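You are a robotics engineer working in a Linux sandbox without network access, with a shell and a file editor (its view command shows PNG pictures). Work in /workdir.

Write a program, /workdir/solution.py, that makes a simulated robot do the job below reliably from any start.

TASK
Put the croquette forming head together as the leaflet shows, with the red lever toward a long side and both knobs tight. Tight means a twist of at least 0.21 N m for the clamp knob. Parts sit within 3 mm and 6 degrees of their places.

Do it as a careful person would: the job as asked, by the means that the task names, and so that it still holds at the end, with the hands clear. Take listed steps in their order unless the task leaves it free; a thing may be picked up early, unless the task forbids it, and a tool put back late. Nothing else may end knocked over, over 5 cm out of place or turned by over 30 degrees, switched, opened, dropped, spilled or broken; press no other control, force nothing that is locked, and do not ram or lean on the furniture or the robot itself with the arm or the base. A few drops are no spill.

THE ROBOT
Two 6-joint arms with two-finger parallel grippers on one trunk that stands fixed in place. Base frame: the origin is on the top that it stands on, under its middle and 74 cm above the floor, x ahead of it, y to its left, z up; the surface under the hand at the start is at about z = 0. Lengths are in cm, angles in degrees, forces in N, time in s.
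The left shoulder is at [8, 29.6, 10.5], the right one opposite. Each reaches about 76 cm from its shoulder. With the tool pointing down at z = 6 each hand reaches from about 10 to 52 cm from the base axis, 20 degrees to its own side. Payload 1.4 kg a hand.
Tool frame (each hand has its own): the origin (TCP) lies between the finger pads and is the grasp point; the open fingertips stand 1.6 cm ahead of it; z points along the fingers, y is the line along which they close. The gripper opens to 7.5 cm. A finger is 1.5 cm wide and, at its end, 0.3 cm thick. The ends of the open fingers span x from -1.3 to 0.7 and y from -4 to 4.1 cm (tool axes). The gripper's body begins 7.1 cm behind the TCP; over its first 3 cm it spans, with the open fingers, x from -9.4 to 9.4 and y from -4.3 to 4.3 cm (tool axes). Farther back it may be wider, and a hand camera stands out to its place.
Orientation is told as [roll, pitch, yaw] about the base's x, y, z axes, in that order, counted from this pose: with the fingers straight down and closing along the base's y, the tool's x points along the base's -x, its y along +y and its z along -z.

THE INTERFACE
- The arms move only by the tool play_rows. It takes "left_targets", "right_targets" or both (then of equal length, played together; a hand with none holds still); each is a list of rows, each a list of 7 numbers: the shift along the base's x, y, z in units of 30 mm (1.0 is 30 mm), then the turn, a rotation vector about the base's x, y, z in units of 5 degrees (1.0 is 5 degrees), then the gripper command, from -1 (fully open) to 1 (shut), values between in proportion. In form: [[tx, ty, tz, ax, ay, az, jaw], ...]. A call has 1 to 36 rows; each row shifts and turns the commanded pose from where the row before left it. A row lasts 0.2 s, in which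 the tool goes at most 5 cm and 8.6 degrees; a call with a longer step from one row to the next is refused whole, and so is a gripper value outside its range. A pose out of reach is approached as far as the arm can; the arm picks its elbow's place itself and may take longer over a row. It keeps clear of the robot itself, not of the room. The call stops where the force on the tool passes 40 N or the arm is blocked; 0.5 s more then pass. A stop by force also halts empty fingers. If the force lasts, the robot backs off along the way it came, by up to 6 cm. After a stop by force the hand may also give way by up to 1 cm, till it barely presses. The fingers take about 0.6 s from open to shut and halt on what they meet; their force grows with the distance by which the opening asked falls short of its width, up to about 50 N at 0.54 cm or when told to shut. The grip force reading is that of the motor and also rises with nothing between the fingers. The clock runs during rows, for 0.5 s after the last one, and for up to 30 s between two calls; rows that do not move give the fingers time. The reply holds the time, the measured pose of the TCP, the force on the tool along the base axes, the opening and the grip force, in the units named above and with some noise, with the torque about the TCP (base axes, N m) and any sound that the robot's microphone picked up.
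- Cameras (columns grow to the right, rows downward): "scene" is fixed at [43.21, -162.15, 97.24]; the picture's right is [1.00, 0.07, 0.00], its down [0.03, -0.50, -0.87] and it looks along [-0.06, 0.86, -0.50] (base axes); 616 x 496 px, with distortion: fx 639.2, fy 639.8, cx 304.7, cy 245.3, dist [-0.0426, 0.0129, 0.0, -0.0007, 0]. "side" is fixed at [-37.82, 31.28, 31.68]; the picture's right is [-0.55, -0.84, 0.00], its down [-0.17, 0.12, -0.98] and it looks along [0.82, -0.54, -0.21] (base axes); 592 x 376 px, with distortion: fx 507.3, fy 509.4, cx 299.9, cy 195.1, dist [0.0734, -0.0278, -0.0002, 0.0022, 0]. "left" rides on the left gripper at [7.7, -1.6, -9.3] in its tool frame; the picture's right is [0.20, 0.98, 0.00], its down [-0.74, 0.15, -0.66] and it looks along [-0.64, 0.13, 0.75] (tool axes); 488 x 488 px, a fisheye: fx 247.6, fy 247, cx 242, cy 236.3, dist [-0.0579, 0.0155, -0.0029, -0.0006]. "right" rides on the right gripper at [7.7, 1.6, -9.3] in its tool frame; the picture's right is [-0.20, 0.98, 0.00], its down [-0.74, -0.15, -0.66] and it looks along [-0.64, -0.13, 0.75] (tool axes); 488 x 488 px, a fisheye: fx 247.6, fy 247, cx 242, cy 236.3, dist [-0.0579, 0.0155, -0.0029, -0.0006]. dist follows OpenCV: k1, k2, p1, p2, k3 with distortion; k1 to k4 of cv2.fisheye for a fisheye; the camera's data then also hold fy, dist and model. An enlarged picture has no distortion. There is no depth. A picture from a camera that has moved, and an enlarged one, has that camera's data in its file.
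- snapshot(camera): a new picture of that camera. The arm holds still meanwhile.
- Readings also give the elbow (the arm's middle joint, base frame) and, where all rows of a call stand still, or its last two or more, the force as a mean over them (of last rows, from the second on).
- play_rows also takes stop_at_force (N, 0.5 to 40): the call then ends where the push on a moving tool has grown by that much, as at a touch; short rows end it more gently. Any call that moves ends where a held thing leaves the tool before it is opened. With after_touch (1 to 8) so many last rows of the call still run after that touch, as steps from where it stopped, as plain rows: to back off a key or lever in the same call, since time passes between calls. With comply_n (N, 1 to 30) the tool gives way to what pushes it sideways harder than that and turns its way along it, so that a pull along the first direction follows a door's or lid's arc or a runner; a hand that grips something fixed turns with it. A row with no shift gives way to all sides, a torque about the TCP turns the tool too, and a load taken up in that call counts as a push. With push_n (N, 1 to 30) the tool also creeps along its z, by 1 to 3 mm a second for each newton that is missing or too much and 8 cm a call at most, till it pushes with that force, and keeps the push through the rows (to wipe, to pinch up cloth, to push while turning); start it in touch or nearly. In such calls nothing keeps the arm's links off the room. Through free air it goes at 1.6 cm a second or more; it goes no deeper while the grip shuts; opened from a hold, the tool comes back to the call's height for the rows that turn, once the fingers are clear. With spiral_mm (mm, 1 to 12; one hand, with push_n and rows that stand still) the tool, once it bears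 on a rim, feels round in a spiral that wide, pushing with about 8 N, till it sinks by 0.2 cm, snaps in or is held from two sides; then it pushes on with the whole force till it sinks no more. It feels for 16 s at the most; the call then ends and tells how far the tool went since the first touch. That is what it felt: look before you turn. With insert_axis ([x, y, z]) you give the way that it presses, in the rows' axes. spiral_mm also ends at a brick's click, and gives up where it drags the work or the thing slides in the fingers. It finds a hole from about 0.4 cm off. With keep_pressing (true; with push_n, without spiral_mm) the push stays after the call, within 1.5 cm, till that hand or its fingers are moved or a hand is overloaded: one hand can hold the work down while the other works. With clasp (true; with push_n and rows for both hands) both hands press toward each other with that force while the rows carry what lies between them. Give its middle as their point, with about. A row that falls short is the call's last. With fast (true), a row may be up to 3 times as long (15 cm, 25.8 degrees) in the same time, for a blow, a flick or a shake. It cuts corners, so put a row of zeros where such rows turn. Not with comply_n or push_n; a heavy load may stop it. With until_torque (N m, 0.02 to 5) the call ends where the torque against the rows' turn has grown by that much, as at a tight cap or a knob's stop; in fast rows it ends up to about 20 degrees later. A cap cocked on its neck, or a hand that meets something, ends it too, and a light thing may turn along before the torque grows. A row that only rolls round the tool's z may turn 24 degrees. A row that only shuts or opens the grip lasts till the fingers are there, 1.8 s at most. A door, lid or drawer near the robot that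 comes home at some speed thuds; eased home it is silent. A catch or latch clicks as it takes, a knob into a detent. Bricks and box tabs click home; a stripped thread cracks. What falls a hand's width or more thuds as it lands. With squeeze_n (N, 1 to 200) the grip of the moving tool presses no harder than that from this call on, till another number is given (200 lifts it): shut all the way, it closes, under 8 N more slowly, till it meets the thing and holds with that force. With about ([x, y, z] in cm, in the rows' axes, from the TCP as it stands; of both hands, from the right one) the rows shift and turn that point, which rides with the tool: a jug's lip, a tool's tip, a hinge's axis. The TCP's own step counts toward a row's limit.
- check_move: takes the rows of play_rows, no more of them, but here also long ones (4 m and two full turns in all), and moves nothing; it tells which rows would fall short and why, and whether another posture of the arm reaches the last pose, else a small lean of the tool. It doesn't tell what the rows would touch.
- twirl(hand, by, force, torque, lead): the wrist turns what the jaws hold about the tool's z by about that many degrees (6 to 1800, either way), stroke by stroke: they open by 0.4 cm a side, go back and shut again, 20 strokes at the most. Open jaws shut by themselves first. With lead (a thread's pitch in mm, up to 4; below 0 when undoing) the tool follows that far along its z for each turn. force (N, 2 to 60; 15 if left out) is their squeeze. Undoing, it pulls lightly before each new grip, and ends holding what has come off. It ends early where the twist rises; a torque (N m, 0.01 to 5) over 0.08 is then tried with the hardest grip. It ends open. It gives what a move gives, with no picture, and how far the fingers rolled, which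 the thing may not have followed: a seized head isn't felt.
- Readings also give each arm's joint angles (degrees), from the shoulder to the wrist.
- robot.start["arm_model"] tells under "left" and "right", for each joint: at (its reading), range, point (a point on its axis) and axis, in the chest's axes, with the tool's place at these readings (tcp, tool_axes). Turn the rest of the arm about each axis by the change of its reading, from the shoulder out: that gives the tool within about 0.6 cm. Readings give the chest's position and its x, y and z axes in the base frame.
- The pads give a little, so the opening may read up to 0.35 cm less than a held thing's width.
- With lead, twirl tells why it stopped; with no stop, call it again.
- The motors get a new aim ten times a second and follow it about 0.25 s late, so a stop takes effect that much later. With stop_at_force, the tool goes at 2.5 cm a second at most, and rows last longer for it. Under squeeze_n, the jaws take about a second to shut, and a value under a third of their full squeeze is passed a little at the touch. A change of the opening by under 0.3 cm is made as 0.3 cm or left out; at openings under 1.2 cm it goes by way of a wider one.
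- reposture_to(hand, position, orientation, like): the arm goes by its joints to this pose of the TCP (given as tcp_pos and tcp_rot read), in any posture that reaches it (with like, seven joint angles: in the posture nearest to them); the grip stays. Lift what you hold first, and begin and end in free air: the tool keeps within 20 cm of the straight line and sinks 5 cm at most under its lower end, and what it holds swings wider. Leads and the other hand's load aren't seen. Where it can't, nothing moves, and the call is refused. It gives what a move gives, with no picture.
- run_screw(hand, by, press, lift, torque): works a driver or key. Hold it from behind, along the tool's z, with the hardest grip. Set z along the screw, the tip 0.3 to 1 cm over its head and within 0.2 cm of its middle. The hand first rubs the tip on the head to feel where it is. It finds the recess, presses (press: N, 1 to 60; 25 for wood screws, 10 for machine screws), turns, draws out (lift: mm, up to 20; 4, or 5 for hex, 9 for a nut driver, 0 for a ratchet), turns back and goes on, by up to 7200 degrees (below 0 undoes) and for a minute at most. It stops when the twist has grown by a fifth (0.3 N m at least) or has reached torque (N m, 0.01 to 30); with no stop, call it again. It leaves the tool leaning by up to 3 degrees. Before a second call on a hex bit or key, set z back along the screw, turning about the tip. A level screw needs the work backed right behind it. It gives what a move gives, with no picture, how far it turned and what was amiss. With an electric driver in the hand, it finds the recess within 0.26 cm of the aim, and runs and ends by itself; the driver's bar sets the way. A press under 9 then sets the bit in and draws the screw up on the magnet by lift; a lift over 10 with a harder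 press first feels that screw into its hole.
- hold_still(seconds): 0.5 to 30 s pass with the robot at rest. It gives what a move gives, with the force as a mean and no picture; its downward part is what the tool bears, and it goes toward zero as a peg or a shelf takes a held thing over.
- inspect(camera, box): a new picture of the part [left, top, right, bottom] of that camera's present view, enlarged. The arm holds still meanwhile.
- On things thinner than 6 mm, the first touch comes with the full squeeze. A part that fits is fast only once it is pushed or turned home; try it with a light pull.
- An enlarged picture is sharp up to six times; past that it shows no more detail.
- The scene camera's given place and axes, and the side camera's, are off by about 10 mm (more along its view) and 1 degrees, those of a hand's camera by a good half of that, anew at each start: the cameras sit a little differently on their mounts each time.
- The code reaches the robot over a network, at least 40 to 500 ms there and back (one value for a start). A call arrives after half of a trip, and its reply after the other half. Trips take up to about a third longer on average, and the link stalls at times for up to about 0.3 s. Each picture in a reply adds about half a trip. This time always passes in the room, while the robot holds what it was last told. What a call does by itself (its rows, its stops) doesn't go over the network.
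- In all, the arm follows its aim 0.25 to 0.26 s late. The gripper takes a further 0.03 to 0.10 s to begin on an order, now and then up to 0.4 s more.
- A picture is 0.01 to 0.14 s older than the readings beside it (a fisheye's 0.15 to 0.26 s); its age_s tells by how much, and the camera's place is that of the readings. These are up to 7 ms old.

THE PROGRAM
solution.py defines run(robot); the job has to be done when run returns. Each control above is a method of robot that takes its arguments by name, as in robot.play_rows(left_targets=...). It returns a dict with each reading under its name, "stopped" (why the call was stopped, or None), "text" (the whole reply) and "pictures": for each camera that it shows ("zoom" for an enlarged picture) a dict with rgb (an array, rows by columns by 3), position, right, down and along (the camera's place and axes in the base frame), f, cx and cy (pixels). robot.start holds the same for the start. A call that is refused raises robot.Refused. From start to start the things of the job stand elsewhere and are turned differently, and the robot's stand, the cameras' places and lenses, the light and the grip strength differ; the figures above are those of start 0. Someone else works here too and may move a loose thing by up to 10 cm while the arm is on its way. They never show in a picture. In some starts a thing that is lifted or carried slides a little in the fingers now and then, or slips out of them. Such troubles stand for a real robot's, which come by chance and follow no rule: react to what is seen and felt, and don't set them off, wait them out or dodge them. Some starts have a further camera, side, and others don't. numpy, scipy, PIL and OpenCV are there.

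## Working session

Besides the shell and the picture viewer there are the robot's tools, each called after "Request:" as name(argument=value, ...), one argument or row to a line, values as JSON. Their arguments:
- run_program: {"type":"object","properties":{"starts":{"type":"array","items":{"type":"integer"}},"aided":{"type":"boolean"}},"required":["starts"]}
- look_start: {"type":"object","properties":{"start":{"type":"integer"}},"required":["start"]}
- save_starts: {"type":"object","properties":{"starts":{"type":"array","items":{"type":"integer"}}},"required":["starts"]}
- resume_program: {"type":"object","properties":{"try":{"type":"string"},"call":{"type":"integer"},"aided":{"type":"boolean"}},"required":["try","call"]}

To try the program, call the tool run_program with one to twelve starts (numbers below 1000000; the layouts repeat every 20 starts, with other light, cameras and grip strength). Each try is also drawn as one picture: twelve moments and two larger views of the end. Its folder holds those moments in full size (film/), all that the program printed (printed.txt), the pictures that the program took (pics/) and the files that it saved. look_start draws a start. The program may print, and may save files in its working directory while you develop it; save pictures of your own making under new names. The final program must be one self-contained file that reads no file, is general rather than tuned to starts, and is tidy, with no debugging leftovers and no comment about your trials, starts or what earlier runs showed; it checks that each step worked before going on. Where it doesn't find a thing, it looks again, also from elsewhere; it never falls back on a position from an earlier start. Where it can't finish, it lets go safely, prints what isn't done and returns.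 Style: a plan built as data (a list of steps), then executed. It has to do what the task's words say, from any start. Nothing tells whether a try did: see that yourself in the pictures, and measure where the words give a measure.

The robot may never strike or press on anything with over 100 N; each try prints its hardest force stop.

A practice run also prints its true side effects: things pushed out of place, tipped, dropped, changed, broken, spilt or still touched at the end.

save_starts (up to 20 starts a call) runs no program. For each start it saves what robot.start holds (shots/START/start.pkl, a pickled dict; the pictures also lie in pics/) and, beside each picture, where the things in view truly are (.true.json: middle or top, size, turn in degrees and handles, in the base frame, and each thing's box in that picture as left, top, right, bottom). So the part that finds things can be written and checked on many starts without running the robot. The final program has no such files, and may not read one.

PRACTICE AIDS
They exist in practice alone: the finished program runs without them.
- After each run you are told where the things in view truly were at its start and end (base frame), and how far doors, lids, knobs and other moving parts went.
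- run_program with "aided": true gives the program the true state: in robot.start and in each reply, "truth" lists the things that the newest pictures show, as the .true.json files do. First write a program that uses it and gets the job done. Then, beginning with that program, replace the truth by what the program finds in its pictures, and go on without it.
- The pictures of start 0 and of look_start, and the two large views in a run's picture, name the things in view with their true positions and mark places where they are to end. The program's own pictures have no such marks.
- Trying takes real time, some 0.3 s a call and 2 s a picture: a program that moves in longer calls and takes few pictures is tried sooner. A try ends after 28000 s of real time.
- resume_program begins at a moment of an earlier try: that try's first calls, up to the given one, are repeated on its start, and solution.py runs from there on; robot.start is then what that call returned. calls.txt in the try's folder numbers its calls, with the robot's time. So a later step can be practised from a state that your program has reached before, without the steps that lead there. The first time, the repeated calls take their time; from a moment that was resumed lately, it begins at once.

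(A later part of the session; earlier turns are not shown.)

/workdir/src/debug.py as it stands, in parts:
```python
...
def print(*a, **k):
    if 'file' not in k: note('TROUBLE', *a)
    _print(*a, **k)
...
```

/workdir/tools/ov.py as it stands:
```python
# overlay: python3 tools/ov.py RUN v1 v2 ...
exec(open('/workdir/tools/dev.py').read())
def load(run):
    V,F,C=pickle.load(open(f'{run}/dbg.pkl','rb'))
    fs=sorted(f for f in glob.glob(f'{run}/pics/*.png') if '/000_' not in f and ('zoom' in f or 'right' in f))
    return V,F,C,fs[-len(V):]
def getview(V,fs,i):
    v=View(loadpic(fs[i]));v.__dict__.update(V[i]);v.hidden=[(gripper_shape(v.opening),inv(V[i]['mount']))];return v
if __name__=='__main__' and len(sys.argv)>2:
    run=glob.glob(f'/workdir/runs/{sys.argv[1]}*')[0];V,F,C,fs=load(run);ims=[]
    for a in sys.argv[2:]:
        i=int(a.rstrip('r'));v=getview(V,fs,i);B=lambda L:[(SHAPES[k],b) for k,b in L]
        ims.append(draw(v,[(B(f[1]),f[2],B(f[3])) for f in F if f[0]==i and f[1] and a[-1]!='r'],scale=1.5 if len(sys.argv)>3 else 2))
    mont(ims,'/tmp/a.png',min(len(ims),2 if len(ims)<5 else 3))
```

```bash
cd /workdir; ls runs | grep 020; for r in 29 24 27; do echo == $r; cat runs/020_start$r/printed.txt | cut -c1-200 | tail -5; tail -22 runs/020_start$r/log.txt | cut -c1-170| sed 's/  */ /g'; done; tail -3 runs/020_start29/calls.txt | cut -c1-300
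```

```text
020_start20
020_start21
020_start22
020_start23
020_start24
020_start25
020_start26
020_start27
020_start28
020_start29
020_start30
020_start31
== 29
 1 3 STEP 0 jaw 1 on its pin 
 38 96 calibrate 16 2 [ 0. -0.09 -0.65 -1.42 0.68 1.3 ] [ 0.06 0.25 0.11 0.17 -0.07 -0.06] rms [0.13 0.19 0.24 0.4 0.44 0.27]
 38 104 calibrate 16 2 [ 0. -0.1 -0.62 -1.44 0.69 1.31] [ 0.06 0.25 0.11 0.17 -0.07 -0.05] rms [0.13 0.21 0.25 0.43 0.45 0.28]
 38 104 part plate [ 42.99 -12.5 ] 146
 48 889 part ring [ 54.35 -26.4 ] 135
 48 907 part bridge [ 31.47 -21.81] 138
 48 930 part jaw [23.15 -9.63] 37
 48 930 part jaw [ 10.16 -11.39] 85
 48 930 part jaw [ 16.64 -20.64] -102
 48 930 part jaw [29.3 7.29] -60
 48 930 part jaw [43. 6.9] -127
 48 930 part jaw [19.83 2.08] 92
 48 936 part nozzle [ 62.31 -11.21] 0
== 24
drive ring over the pegs: something has been moved
FAILED TypeError("unsupported operand type(s) for +: 'NoneType' and 'float'")
calls 210 time 1417
 File "solution.py", line 1801, in take_stock
 self.scout.search(where)
 ~~~~~~~~~~~~~~~~~^^^^^^^
 File "solution.py", line 1875, in f
 r = old(s, *a, **k)
 File "solution.py", line 1397, in search
 views = self.looks(stations)
 File "solution.py", line 1334, in looks
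 views.append(self.arm.look())
 ~~~~~~~~~~~~~^^
 File "solution.py", line 1859, in _look2
 v = _look(s, box); v.id = len(_VIEWS)
 File "solution.py", line 990, in look
 return self.place_camera(view)
 ~~~~~~~~~~~~~~~~~^^^^^^
 File "solution.py", line 1004, in place_camera
 view.tool = self.chain.forward(view.joints + self.offsets)
 ~~~~~~~~~~~~^~~~~~~~~~~~~~
TypeError: unsupported operand type(s) for +: 'NoneType' and 'float'

 210 1417 TROUBLE FAILED TypeError("unsupported operand type(s) for +: 'NoneType' and 'float'")
 210 1417 TROUBLE calls 210 time 1417
== 27
drive ring over the pegs: the arm stopped (stopped in row 4 (right hand): the force on the tool passed its limit at 40 N (the readings are from after the stop); the commanded pose is now the measured 
drive ring over the pegs: the arm stopped (stopped in row 5 (right hand): the force on the tool passed its limit at 40 N (the readings are from after the stop); the commanded pose is now the measured 
drive ring over the pegs: the arm stopped (stopped in row 5 (right hand): the force on the tool passed its limit at 40 N (the readings are from after the stop); the commanded pose is now the measured 
FAILED TypeError("unsupported operand type(s) for +: 'NoneType' and 'float'")
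calls 277 time 1547
 File "solution.py", line 1801, in take_stock
 self.scout.search(where)
 ~~~~~~~~~~~~~~~~~^^^^^^^
 File "solution.py", line 1875, in f
 r = old(s, *a, **k)
 File "solution.py", line 1397, in search
 views = self.looks(stations)
 File "solution.py", line 1334, in looks
 views.append(self.arm.look())
 ~~~~~~~~~~~~~^^
 File "solution.py", line 1859, in _look2
 v = _look(s, box); v.id = len(_VIEWS)
 File "solution.py", line 990, in look
 return self.place_camera(view)
 ~~~~~~~~~~~~~~~~~^^^^^^
 File "solution.py", line 1004, in place_camera
 view.tool = self.chain.forward(view.joints + self.offsets)
 ~~~~~~~~~~~~^~~~~~~~~~~~~~
TypeError: unsupported operand type(s) for +: 'NoneType' and 'float'

 277 1547 TROUBLE FAILED TypeError("unsupported operand type(s) for +: 'NoneType' and 'float'")
 277 1547 TROUBLE calls 277 time 1547
46 102.4 s snapshot
47 106.5 s play_rows
48 106.7 s snapshot
```

```bash
cd /workdir && for r in 20 21 22 23 24 25 26 27 28 29 30 31; do echo == $r; grep -E "SURVEYED|part plate" runs/020_start$r/log.txt | head -2 | cut -c1-100; ls runs/020_start$r | tr '\n' ' '; done; free -g; nproc; echo; grep -vE "fit v|settle" runs/020_start27/log.txt | sed -n 18,75p | cut -c1-170| sed 's/  */ /g'
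```

```text
== 20
  38   89   part plate [ 46.27 -20.29] 133
  48  924 SURVEYED []
calls.txt dbg.pkl film film.png log.txt pics printed.txt solution.py state1.pkl state10.pkl state11.pkl state12.pkl state13.pkl state14.pkl state15.pkl state2.pkl state3.pkl state4.pkl state5.pkl state6.pkl state7.pkl state8.pkl state9.pkl == 21
  38  112   part plate [ 43.1  -20.28] 136
  48  964 SURVEYED []
calls.txt dbg.pkl film film.png log.txt pics printed.txt solution.py state1.pkl state10.pkl state11.pkl state12.pkl state13.pkl state14.pkl state15.pkl state2.pkl state3.pkl state4.pkl state5.pkl state6.pkl state7.pkl state8.pkl state9.pkl == 22
  38   94   part plate [ 36.96 -13.5 ] 124
  48  923 SURVEYED []
calls.txt dbg.pkl film film.png log.txt pics printed.txt solution.py state1.pkl state10.pkl state11.pkl state12.pkl state13.pkl state14.pkl state15.pkl state2.pkl state3.pkl state4.pkl state5.pkl state6.pkl state7.pkl state8.pkl state9.pkl == 23
  38   91   part plate [ 45.31 -13.65] 63
  48  175 SURVEYED []
calls.txt dbg.pkl film film.png log.txt pics printed.txt solution.py state1.pkl state10.pkl state11.pkl state12.pkl state2.pkl state3.pkl state4.pkl state5.pkl state6.pkl state7.pkl state8.pkl state9.pkl == 24
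  38   84   part plate [ 43.66 -29.48] 138
  48  149 SURVEYED []
calls.txt dbg.pkl film film.png log.txt pics printed.txt solution.py state1.pkl state2.pkl state3.pkl state4.pkl state5.pkl state6.pkl == 25
  38   84   part plate [ 36.14 -13.79] 131
  48  932 SURVEYED []
calls.txt dbg.pkl film film.png log.txt pics printed.txt solution.py state1.pkl state10.pkl state11.pkl state12.pkl state13.pkl state14.pkl state15.pkl state2.pkl state3.pkl state4.pkl state5.pkl state6.pkl state7.pkl state8.pkl state9.pkl == 26
  38   90   part plate [ 40.61 -12.05] 140
  48  922 SURVEYED []
calls.txt dbg.pkl film film.png log.txt pics printed.txt solution.py state1.pkl state10.pkl state11.pkl state12.pkl state13.pkl state14.pkl state15.pkl state2.pkl state3.pkl state4.pkl state5.pkl state6.pkl state7.pkl state8.pkl state9.pkl == 27
  38   90   part plate [ 45.03 -17.45] 143
calls.txt dbg.pkl film film.png log.txt pics printed.txt solution.py state1.pkl state2.pkl state3.pkl state4.pkl state5.pkl state6.pkl == 28
  38   88   part plate [ 50.81 -19.29] 138
  48  173 SURVEYED []
log.txt pics printed.txt solution.py == 29
  38  104   part plate [ 42.99 -12.5 ] 146
calls.txt film film.png log.txt pics printed.txt solution.py == 30
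  38  112   part plate [ 37.84 -14.51] 136
log.txt pics printed.txt solution.py == 31
  38   96   part plate [ 40.09 -12.26] 136
  48  950 SURVEYED []
calls.txt dbg.pkl film film.png log.txt pics printed.txt solution.py state1.pkl state10.pkl state11.pkl state12.pkl state13.pkl state14.pkl state15.pkl state2.pkl state3.pkl state4.pkl state5.pkl state6.pkl state7.pkl state8.pkl state9.pkl                total        used        free      shared  buff/cache   available
Mem:               3           0           3           0           0           3
Swap:              0           0           0
2

 68 176 part bridge [ 35.82 -30.25] 136
 68 177 part jaw [ 20.42 -21.47] -139
 68 177 part jaw [ 15.89 -34.02] -95
 68 177 part jaw [ 28.2 -11.86] -156
 68 177 part jaw [38.49 -2.2 ] -40
 68 178 part knob [29.41 -0.21] 0
 68 179 part sleeve [ 34.52 -37.07] 0
 68 179 part sleeve [ 44.79 -42.34] 0
 76 928 part jaw [30.38 10.22] -104
 81 945 FORCE [-31.4, -4.8, -16.5]
 86 980 part jaw [ 60.99 -11.51] -135
 86 996 SEARCHED ['tube']
 86 996 pick jaw cost 0.1 az/r [39.27 28.66] q [ 42. 16. 107. 53. 90. -23.] lean 0
 96 1050 lower [ 0.03 -0.01 0.05 0.38 -0.09 -0.04] [-0.5 0. 1. ]
 100 1063 picked w 1.05 hold vs plan [ 0.01 -0.01 0.03 -0.08 -0.06 0.02]
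 104 1086 MISS 0.197 [-0.2 0.02 -0.17 -0.26 0.06 -0.08]
 106 1095 MISS 0.081 [ 0.07 0.04 -0.12 0.14 -0.33 0.15]
 106 1095 level [ 0.07 0.04 1.68 0.14 -0.33 0.15] [ 0.7 -0.1 0.3]
 107 1098 level [ 0.04 0.04 0.48 0.08 -0.26 0.15] [ 0.7 -0.2 0.2]
 107 1098 insert
 107 1098 level [ 0.04 0.04 0.48 0.08 -0.26 0.15] [ 0.7 -0.2 0.2]
 108 1103 level [-0.02 -0.01 0.07 -0.13 -0.17 0.06] [0.5 0.1 0.7]
 110 1111 check
 111 1113 STEP 1 jaw 2 on its pin 
 111 1113 pick jaw cost 0.5 az/r [30.62 16.75] q [ 24. -10. 135. 51. 90. 31.] lean 0
 118 1142 lower [ 0.02 0.02 -0.03 -0.23 -0.07 0.12] [-0.5 0.8 0.4]
 122 1153 picked w 1.05 hold vs plan [ 0.02 -0.08 0.02 -0.65 0.09 0.39]
 126 1175 MISS 0.272 [ 0.06 0.26 -0.12 0.05 -0.68 -0.06]
 128 1182 MISS 0.072 [ 0.03 -0.02 0.13 0.34 -0.1 -0.52]
 128 1182 level [ 0.03 -0.02 1.93 0.34 -0.1 -0.52] [0.3 0. 0.3]
 129 1186 level [ 0.01 0.05 0.51 0.21 0.06 -0.62] [-2.9 0.3 -0.4]
 129 1186 insert
 129 1186 level [ 0.01 0.05 0.51 0.21 0.06 -0.62] [-2.9 0.3 -0.4]
 130 1190 level [-0.04 0.05 0.18 0.3 0.26 -0.61] [1.1 0.2 2.5]
 132 1195 check
 133 1197 STEP 2 jaw 3 on its pin 
 133 1197 pick jaw cost 0.3 az/r [40.56 42.76] q [42. 49. 56. 71. 90. -4.] lean 0
 142 1224 lower [-0.06 -0.09 0.04 -0.29 0.41 -0.07] [-3.5 -3.2 -1.3]
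 146 1233 picked w 1.05 hold vs plan [-0.01 -0.01 -0.16 -1.1 -0.02 -0.38]
 150 1249 MISS 0.122 [ 0.12 -0. 0.21 -0.2 -0.58 -0.27]
 152 1258 MISS 0.099 [-0.09 0.02 0.01 0.24 -0. 0.15]
 154 1265 MISS 0.089 [ 0.09 0. -0.14 0.11 -0.31 0.08]
 154 1265 level [ 0.09 0. 1.66 0.11 -0.31 0.08] [ 1.9 1.3 -0.5]
 155 1269 level [ 0.07 -0.08 0.63 0.12 -0.01 0.09] [ 0.5 -0.4 -0.8]
 155 1269 insert
 155 1269 level [ 0.07 -0.08 0.63 0.12 -0.01 0.09] [ 0.5 -0.4 -0.8]
 156 1272 level [ 0.02 -0.08 0.04 0.22 -0.01 0.19] [1.4 0.7 2.8]
 158 1275 check
 159 1277 STEP 3 jaw 4 on its pin 
 159 1277 pick jaw cost 1.1 az/r [58.78 47.03] q [57. 54. 45. 71. 94. 45.] lean 7
 166 1294 lower [-0.08 -0.01 -0.02 -0.22 -0.09 0.16] [2.4 2. 1. ]
 170 1302 picked w 1.05 hold vs plan [-0.07 0.05 0.01 -0.43 0.47 0.38]
 174 1322 MISS 0.105 [ 0.1 0. 0.1 0.74 0.53 -0.16]
 176 1329 MISS 0.122 [-0.12 -0.01 0.05 -0.06 0.28 -0.24]
 178 1336 MISS 0.050 [ 0.04 0.03 0.28 0.24 -0.05 -0. ]
 178 1336 level [ 0.04 0.03 2.08 0.24 -0.05 -0. ] [ 1.6 0.6 -0.3]
 179 1340 level [ 0.09 0.1 1.13 0.55 -0.23 -0.05] [4. 1.5 6. ]
 183 1351 MISS 0.020 [-0.01 0.02 0. -0.17 -0.01 0.02]
```

```bash
cd /workdir && for r in 20 21 22 24 25 26 31; do echo == $r; grep -E "FORGET|TROUBLE|REPLATE|SEARCHED|SLID|FORCE|STOPPED.*(force|left)" -A0 runs/020_start$r/log.txt | cut -c1-130| sed 's/  */ /g' | grep -v '^--'; awk '/SURVEYED/{f=1} f&&/ part /' runs/020_start$r/log.txt | sed 's/  */ /g'; done
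```

```text
== 20
 607 4261 FORGET nozzle [34.79 -2.21 0. ]
 607 4261 FORGET nozzle [34.79 -2.21 0. ]
 607 4261 TROUBLE nozzle in the bridge: something has been moved
 611 4273 REPLATE [ 0.06 -0.19 0. 0. 0. 0. ]
 617 4289 SEARCHED []
 692 4474 TROUBLE The forming head is put together.
 692 4474 TROUBLE calls 692 time 4474
 617 4289 part nozzle [35.56 -1.71] 0
== 21
 118 1247 FORGET jaw [28.02 1.45 0. ]
 118 1247 FORGET jaw [13.92 -1.15 0. ]
 118 1247 TROUBLE jaw 4 on its pin: something has been moved
 122 1259 REPLATE [ 0.2 -0.12 0. 0. 0. 0.01]
 126 1271 SEARCHED []
 158 1357 SLID? [ 0. -0. -0. 0. -0. -0.]
 312 1802 SLID? [ 0. 0. -0. 0. 0. -0.]
 569 4286 FORGET nozzle [30.63 1.51 0. ]
 569 4286 FORGET nozzle [30.63 1.51 0. ]
 569 4286 TROUBLE nozzle in the bridge: something has been moved
 573 4299 REPLATE [ 0.21 -0.04 0. 0. 0. 0.32]
 579 4317 SEARCHED []
 628 4467 TROUBLE The forming head is put together.
 628 4467 TROUBLE calls 628 time 4467
 126 1271 part jaw [13.88 -1.29] 78
 126 1271 part jaw [24.12 6.2 ] 72
 579 4317 part nozzle [31.21 1.8 ] 0
== 22
 574 3953 TROUBLE second knob screwed tight: the knob is stiff but not down
 578 3967 REPLATE [ 0.12 -0.09 0. 0. 0. 0.25]
 584 3987 SEARCHED []
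 602 4088 TROUBLE second knob screwed tight: the knob is stiff but not down
 606 4102 REPLATE [ 0.01 -0.13 0. 0. 0. 0.28]
 612 4120 SEARCHED []
 651 4302 FORGET nozzle [20. -5.75 0. ]
 651 4302 FORGET nozzle [20. -5.75 0. ]
 651 4302 TROUBLE nozzle in the bridge: something has been moved
 655 4314 REPLATE [ 0.02 -0.24 0. 0. 0. 0.04]
 659 4322 SEARCHED []
 716 4463 TROUBLE The forming head is put together.
 716 4463 TROUBLE calls 716 time 4463
 659 4322 part nozzle [20.95 -4.51] 0
== 24
 63 193 SLID? [ 0. 0. 0. -0. 0. -0.]
 203 1402 FORGET sleeve [ 48.44 -44.38 0. ]
 203 1402 FORGET ring [ 59.58 -40.67 0. ]
 203 1402 TROUBLE drive ring over the pegs: something has been moved
 207 1410 REPLATE [-0. -0.18 0. 0. 0. -0.09]
 210 1417 TROUBLE FAILED TypeError("unsupported operand type(s) for +: 'NoneType' and 'float'")
 210 1417 TROUBLE calls 210 time 1417
== 25
 88 1070 TROUBLE jaw 2 on its pin: the base plate is not where it was
 102 1121 REPLATE [ 0.12 -0.17 0. 0. 0. 0.01]
 106 1138 FORGET jaw [15.67 8.79 0. ]
 132 1236 SEARCHED ['jaw']
 235 1455 SEARCHED []
 316 1661 FORGET sleeve [ 61.28 -26.22 0. ]
 316 1661 FORGET sleeve [ 61.28 -26.22 0. ]
 316 1661 TROUBLE second sleeve on its stud: something has been moved
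 320 1669 REPLATE [ 0.15 -0.16 0. 0. 0. -0.44]
 326 1680 SEARCHED []
 678 4265 TROUBLE The forming head is put together.
 678 4265 TROUBLE calls 678 time 4265
 235 1455 part jaw [38.68 3. ] -104
 326 1680 part sleeve [ 53.46 -22.95] 0
== 26
 256 1576 FORGET sleeve [ 49.44 -38.8 0. ]
 256 1576 FORGET sleeve [ 49.44 -38.8 0. ]
 256 1576 TROUBLE second sleeve on its stud: something has been moved
 260 1584 REPLATE [ 0.34 0. 0. 0. 0. -0. ]
 266 1597 SEARCHED []
 666 4424 TROUBLE The forming head is put together.
 666 4424 TROUBLE calls 666 time 4424
 266 1597 part sleeve [ 51.62 -32.21] 0
== 31
 257 1587 FORGET sleeve [ 22.5 -33.05 0. ]
 257 1587 FORGET sleeve [ 22.5 -33.05 0. ]
 257 1587 TROUBLE second sleeve on its stud: something has been moved
 261 1596 REPLATE [ 0.23 -0.06 0. 0. 0. 0.14]
 267 1608 SEARCHED []
 610 4376 TROUBLE The forming head is put together.
 610 4376 TROUBLE calls 610 time 4376
 267 1608 part sleeve [ 16.12 -33.17] 0
```

```bash
cd /workdir && grep -vE "settle" runs/020_start27/log.txt | sed -n 1,18p | cut -c1-170| sed 's/  */ /g'; grep -E "STOPPED|FORCE" runs/020_start27/log.txt | cut -c1-20,95-170 | sed 's/  */ /g'; echo; grep -A12 "  check" runs/020_start23/log.txt | grep -E "check|fit v.*(knob|plate)" | tail -32 | cut -c1-130 | sed 's/  */ /g' | head -14
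```

```text
 1 4 STEP 0 jaw 1 on its pin 
 38 87 calibrate 14 2 [ 0. 0.15 0.39 3.45 0.4 -3.85] [-0.56 0.17 0. 0.13 0.19 0.06] rms [0.7 1.38 1.57 2.29 2.02 0.46]
 38 90 calibrate 15 2 [ 0. 0.06 0.42 3.57 0.27 -3.87] [-0.56 0.16 -0. 0.06 0.22 0.06] rms [0.12 0.21 0.2 0.48 0.33 0.24]
 38 90 part plate [ 45.03 -17.45] 143
 43 115 STOPPED stopped in row 14 (right hand): the force on the tool passed its limit at 40 N (the readin [59.15, -22.18, 9.62] w 0.59
 43 115 TROUBLE jaw 1 on its pin: the arm stopped (stopped in row 14 (right hand): the force on the tool passed its limit at 40 N (the readings are from after the stop)
 43 115 STEP 0 jaw 1 on its pin AGAIN
 47 123 REPLATE [ 0.05 -0.23 0. 0. 0. 0.09]
 47 123 SEARCH [ 57.6 -22.78 9.04]
 50 130 STOPPED stopped in row 4 (right hand): the force on the tool passed its limit at 40 N (the reading [59.32, -27.4, 7.25] w 0.59
 50 130 TROUBLE jaw 1 on its pin: the arm stopped (stopped in row 4 (right hand): the force on the tool passed its limit at 40 N (the readings are from after the stop);
 50 130 STEP 0 jaw 1 on its pin AGAIN
 54 139 REPLATE [-0.02 0.11 0. 0. 0. -0.05]
 54 139 SEARCH [ 57.61 -27.79 6.74]
 60 153 part ring [ 64.58 -34.79] -100
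 60 157 part nozzle [ 66.08 -16.58] 0
 60 158 part knob [ 50.91 -43.91] 0
 68 176 part bridge [ 35.82 -30.25] 136
 43 115 STOPPED st N (the readin [59.15, -22.18, 9.62] w 0.59
 50 130 STOPPED stN (the reading [59.32, -27.4, 7.25] w 0.59
 81 945 FORCE [-31
 261 1516 STOPPED stN (the reading [61.56, -36.37, 2.61] w 5.93
 268 1529 STOPPED stN (the reading [59.24, -28.55, 8.3] w 0.66
 269 1530 STOPPED stN (the reading [59.25, -28.61, 6.06] w 0.66
 270 1532 STOPPED stN (the reading [59.66, -28.75, 7.11] w 0.66

 442 2743 fit v146 plate share 0.82 n 147 [ 0.06 0.05 0.05 -0.92 0.2 0.05]
 442 2743 fit v146 knob share 0.72 n 205 [-0.18 -0.19 0.27 0.85 1.31 0.17]
 454 2766 fit v152 knob share 0.73 n 196 [-0.08 0.02 -0.1 0.45 0.23 0.05]
 456 2770 fit v153 knob share 0.71 n 197 [ 0.08 -0.07 0.04 0.18 -0.23 0.03]
 499 2963 check
 500 2965 fit v170 plate share 0.83 n 213 [ 0.1 0.09 -0.05 -0.75 0.06 0.06]
 500 2965 fit v170 knob share 0.70 n 197 [-0.23 -0.13 0.35 0.72 0.88 0.15]
 512 3000 fit v176 knob share 0.72 n 196 [ 0.05 -0. -0.06 0.1 0.47 -0.06]
 514 3006 fit v177 knob share 0.72 n 197 [ 0.07 -0.11 -0.02 0.39 -0.13 0.1 ]
 533 3109 check
 534 3111 fit v183 plate share 0.84 n 199 [-0.01 0.05 -0.03 -0.62 -0.04 -0.02]
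 534 3111 fit v183 knob share 0.72 n 197 [-0.16 -0.12 0.26 -0.52 0.78 0.26]
 546 3151 fit v189 knob share 0.72 n 197 [ 0. 0.01 -0.05 0.87 0.53 0.01]
 548 3157 fit v190 knob share 0.72 n 197 [ 0.09 -0.11 0.05 0.43 -0.11 0.17]
```

View /workdir/runs/020_start27/film.png

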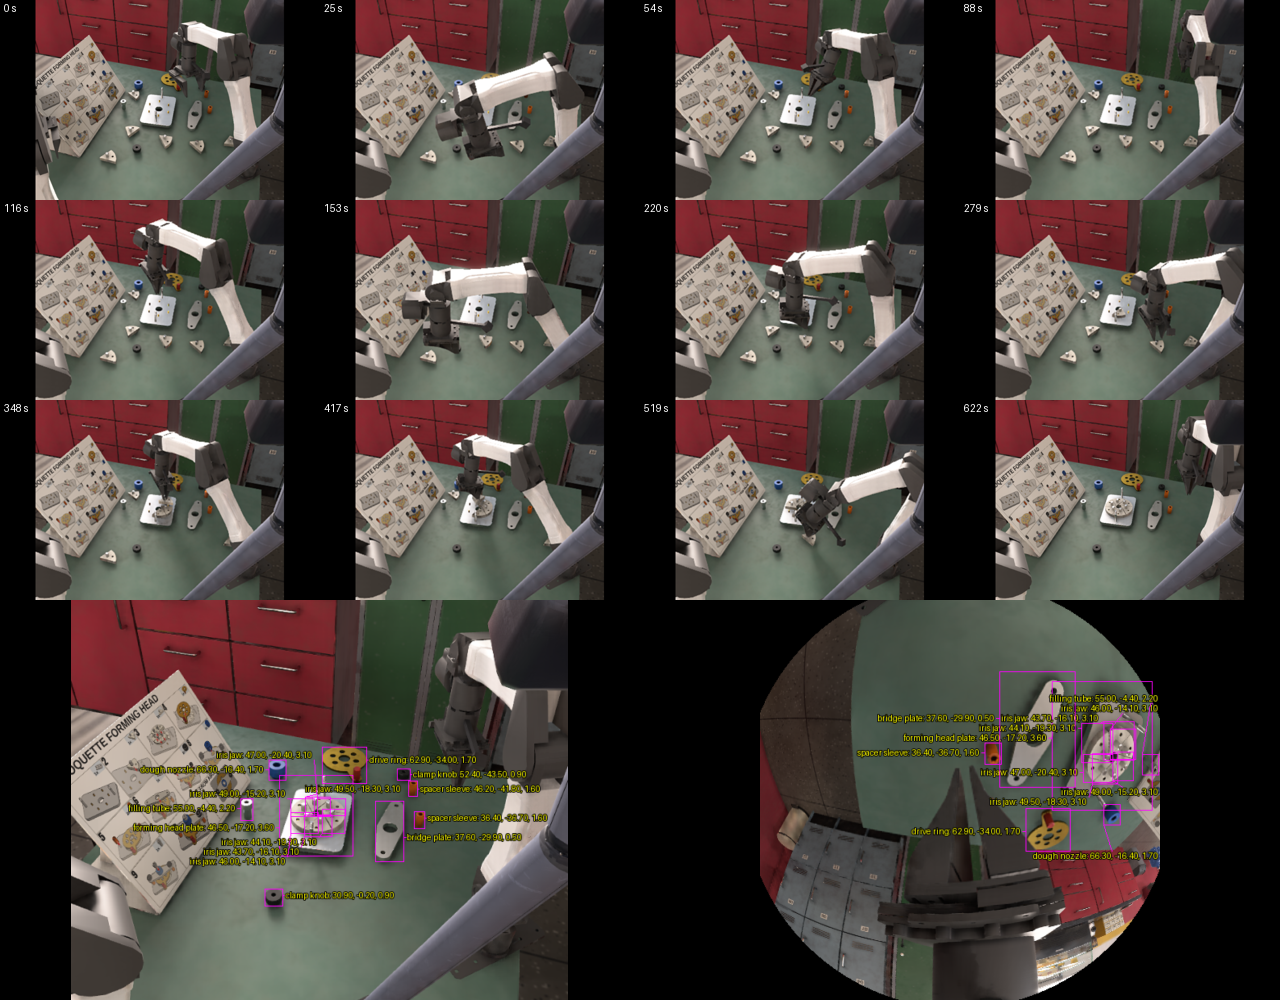

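```bash
cd /workdir && python3 - <<'E'
import pickle,numpy as np,glob
np.set_printoptions(precision=1,suppress=True,linewidth=200)
V,F,C=pickle.load(open('runs/020_start27/dbg.pkl','rb'))
for i,(n,k,r) in enumerate(C):
    if r.get('stopped'): print(i+1,r['right_joint angles'],r['right_force'])
rows=[]
for f in sorted(glob.glob('runs/020_*/dbg.pkl')):
    V,F,C=pickle.load(open(f,'rb'))
    d=np.array([(r['right_joint angles'][3],np.linalg.norm(r['right_force'])) for n,k,r in C if n=='play_rows'])
    print(f[5:16],[ (a,int(((d[:,0]>=a)&(d[:,0]<b)).sum()),round(float(d[(d[:,0]>=a)&(d[:,0]<b),1].max(initial=0)),1)) for a,b in ((-5,5),(5,10),(10,15),(15,20),(20,25),(25,30),(30,40),(40,180))])
E
python3 tools/ov.py 020_start23 146 170
```

```text
43 [8.0, 57.1, 0.0, 26.9, 71.8, 89.8, 4.2] [7.2, 1.7, 1.7]
50 [1.1, 59.4, 0.0, 27.7, 72.7, 90.0, 20.7] [-7.9, -0.8, -3.1]
261 [-5.1, 64.8, 0.0, 28.1, 66.3, 103.4, 35.6] [5.3, 0.1, -1.4]
268 [2.0, 58.8, 0.0, 26.3, 73.4, 88.4, -11.3] [5.1, 0.2, 0.9]
269 [1.9, 60.8, 0.0, 27.3, 72.4, 88.4, -11.3] [-8.5, -0.7, -6.7]
270 [1.7, 60.2, 0.0, 26.3, 72.3, 88.4, -11.4] [9.3, 0.4, 1.0]
020_start20 [(-5, 0, 0.0), (5, 0, 0.0), (10, 0, 0.0), (15, 0, 0.0), (20, 1, 0.6), (25, 2, 1.7), (30, 19, 11.1), (40, 452, 11.3)]
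020_start21 [(-5, 0, 0.0), (5, 0, 0.0), (10, 0, 0.0), (15, 0, 0.0), (20, 2, 1.6), (25, 4, 8.0), (30, 9, 5.2), (40, 416, 9.0)]
020_start22 [(-5, 0, 0.0), (5, 0, 0.0), (10, 0, 0.0), (15, 1, 0.9), (20, 3, 3.3), (25, 4, 6.0), (30, 11, 5.0), (40, 469, 8.8)]
020_start23 [(-5, 0, 0.0), (5, 0, 0.0), (10, 0, 0.0), (15, 0, 0.0), (20, 9, 5.9), (25, 10, 9.1), (30, 18, 9.9), (40, 428, 10.4)]
020_start24 [(-5, 0, 0.0), (5, 0, 0.0), (10, 1, 1.8), (15, 0, 0.0), (20, 2, 5.2), (25, 2, 6.0), (30, 2, 4.1), (40, 118, 8.2)]
020_start25 [(-5, 0, 0.0), (5, 0, 0.0), (10, 0, 0.0), (15, 1, 1.1), (20, 2, 1.1), (25, 3, 3.0), (30, 14, 10.1), (40, 439, 10.1)]
020_start26 [(-5, 0, 0.0), (5, 0, 0.0), (10, 0, 0.0), (15, 0, 0.0), (20, 3, 2.0), (25, 5, 1.8), (30, 7, 4.9), (40, 439, 8.9)]
020_start27 [(-5, 0, 0.0), (5, 0, 0.0), (10, 0, 0.0), (15, 2, 4.9), (20, 2, 10.5), (25, 12, 35.8), (30, 7, 6.6), (40, 143, 12.1)]
020_start31 [(-5, 0, 0.0), (5, 0, 0.0), (10, 0, 0.0), (15, 0, 0.0), (20, 0, 0.0), (25, 3, 3.3), (30, 7, 8.5), (40, 412, 9.6)]
```

View /tmp/a.png

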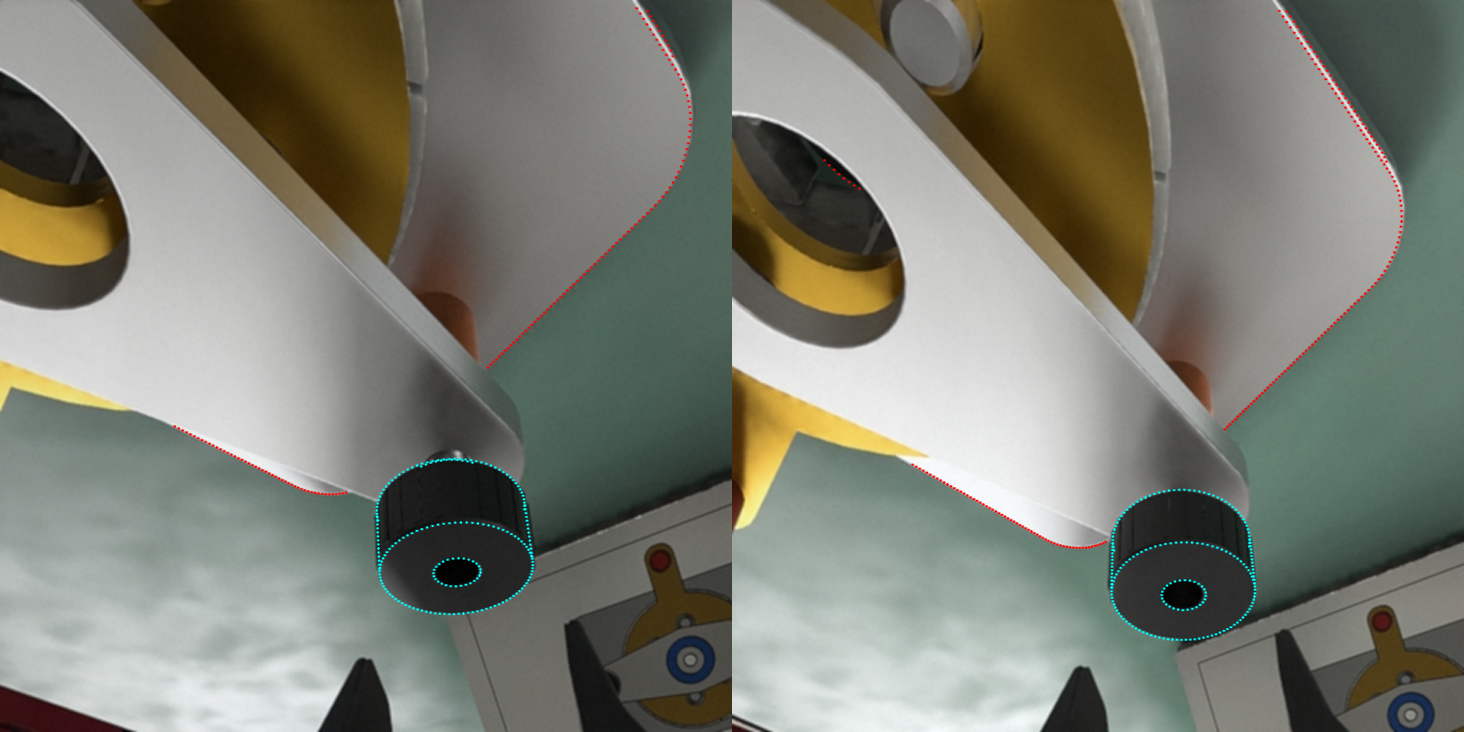

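```bash
cd /workdir && awk '$1>=66 && $1<=135' runs/020_start25/log.txt | cut -c1-130 | sed 's/  */ /g' | head -60; awk '$1>=225 && $1<=240' runs/020_start25/log.txt | grep -v fit| cut -c1-130 | sed 's/  */ /g'; grep -m20 " part " runs/020_start25/log.txt | sed 's/  */ /g' | tr '\n' ';'
```

```text
 67 997 check
 68 1000 fit v29 plate share 0.78 n 700 [-0.09 0.07 0.1 0.25 -0.24 -0.2 ]
 68 1000 fit v29 jaw share 0.75 n 371 [-0.07 -0.03 0.03 -0.24 0.16 -0.12]
 68 1000 STEP 1 jaw 2 on its pin 
 68 1000 pick jaw cost 0.6 az/r [82.6 43.16] q [ 88. 44. 64. 71. 89. -58.] lean 0
 71 1011 fit v31 jaw share 0.63 n 325 [-0.2 -0.29 0.77 0.59 0.57 0.77]
 72 1016 settle [ 2.09 -0.92 0.28 -0.3 -0.11 -5.85] [0. 1.2 1. ]
 73 1019 fit v32 jaw share 0.65 n 311 [-0.01 0.07 0.05 0.27 0.24 -0.11]
 74 1027 settle [ 0.89 -0.24 0.29 0. 0.03 -2.36] [1. 4.4 1.6]
 75 1030 fit v33 jaw share 0.63 n 357 [-0.01 0.03 0. -0.05 0.09 0.07]
 76 1034 settle [ 0.34 -0.11 0.11 0.03 0.15 -0.73] [-0.5 1.3 0.3]
 77 1038 fit v34 jaw share 0.65 n 377 [ 0.06 -0.01 0.02 -0.05 0.09 -0. ]
 78 1044 settle [ 0.1 -0.13 -0.18 -0.48 0.17 -0.51] [0.7 1.2 0.6]
 79 1047 fit v35 jaw share 0.65 n 380 [-0.06 -0.03 0.02 -0.03 -0.02 0.07]
 82 1055 lower [ 0.14 0.03 -0.03 0.14 0.15 -0.6 ] [-0.3 0.5 -0.1]
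 86 1065 fit v36 jaw share 0.62 n 268 [-0.01 0.02 0.01 0.15 -0.04 0.65]
 86 1065 picked w 1.06 hold vs plan [-0.09 0.03 0.06 0.08 -0.3 -0.35]
 88 1070 fit v37 jaw share 0.62 n 269 [ 0. 0. -0. 0.03 -0.05 0.04]
 88 1070 fit v37 plate share 0.00 n 0 [0. 0. 0. 0. 0. 0.]
 88 1070 TROUBLE jaw 2 on its pin: the base plate is not where it was
 88 1070 STEP 1 jaw 2 on its pin AGAIN
 90 1077 SETDOWN jaw [14.77 12.29]
 92 1082 fit v38 jaw share 0.63 n 268 [ 0. -0. -0. -0.09 -0.03 0.03]
 93 1090 settle [-4.77 3.76 0.22 1.22 -0.41 71.04] [0. 0.9 0.7]
 96 1100 lower [-2.08 1.71 0.79 1.74 -0.41 28.85] [-0.1 4. 9.3]
 102 1121 REPLATE [ 0.12 -0.17 0. 0. 0. 0.01]
 102 1121 SEARCH [11.11 13.02 7.39]
 106 1138 FORGET jaw [15.67 8.79 0. ]
 132 1236 SEARCHED ['jaw']
 132 1236 pick jaw cost 0.9 az/r [57.64 51.16] q [ 56. 49. 56. 55. 83. -16.] lean 20
 134 1246 fit v56 jaw share 0.76 n 422 [ 0.22 -0.13 0.65 -1.05 0.19 0.3 ]
 135 1249 settle [ -1.05 0.47 0.17 -2.19 -10.4 26.72] [-0.5 0.8 0.2]
 225 1435 level [ 0.07 -0.06 0.46 -0.1 -0.03 -0.12] [ 1.2 -1.2 0.7]
 225 1435 insert
 225 1435 level [ 0.07 -0.06 0.46 -0.1 -0.03 -0.12] [ 1.2 -1.2 0.7]
 226 1437 level [ 0.07 -0.02 0.09 -0.15 0.05 -0.08] [1.3 0.4 3.6]
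 228 1442 check
 229 1444 STEP 5 jaw 6 on its pin 
 229 1444 SEARCH [ 35.8 -13.71 0. ]
 235 1455 part jaw [38.68 3. ] -104
 235 1455 SEARCHED []
 235 1455 pick jaw cost 2.1 az/r [45.28 46.47] q [ 51. 46. 62. 72. 89. -100.] lean 0
 239 1465 settle [-0.01 0.1 -0.07 -0.06 0.21 0.23] [0.2 0. 1.1]
 38 84 part plate [ 36.14 -13.79] 131; 48 871 part ring [ 49.65 -25.46] 136; 48 896 part bridge [ 30.17 -39.08] 147; 48 919 part jaw [ 12.36 -15.05] 110; 48 919 part jaw [19.12 -1.79] 45; 48 919 part jaw [26.4 6.39] 34; 48 919 part jaw [33.38 13.19] -152; 48 919 part jaw [50.2 -4.52] -134; 48 919 part jaw [11.55 12.78] -19; 48 924 part nozzle [ 58.55 -13.68] 0; 48 927 part knob [44.32 0.35] 0; 48 927 part knob [ 23.9 -17.65] 0; 48 930 part tube [56.95 -6.94] 0; 48 932 part sleeve [ 61.28 -26.22] 0; 48 932 part sleeve [ 20.65 -13.27] 0; 235 1455 part jaw [38.68 3. ] -104; 326 1680 part sleeve [ 53.46 -22.95] 0;
```

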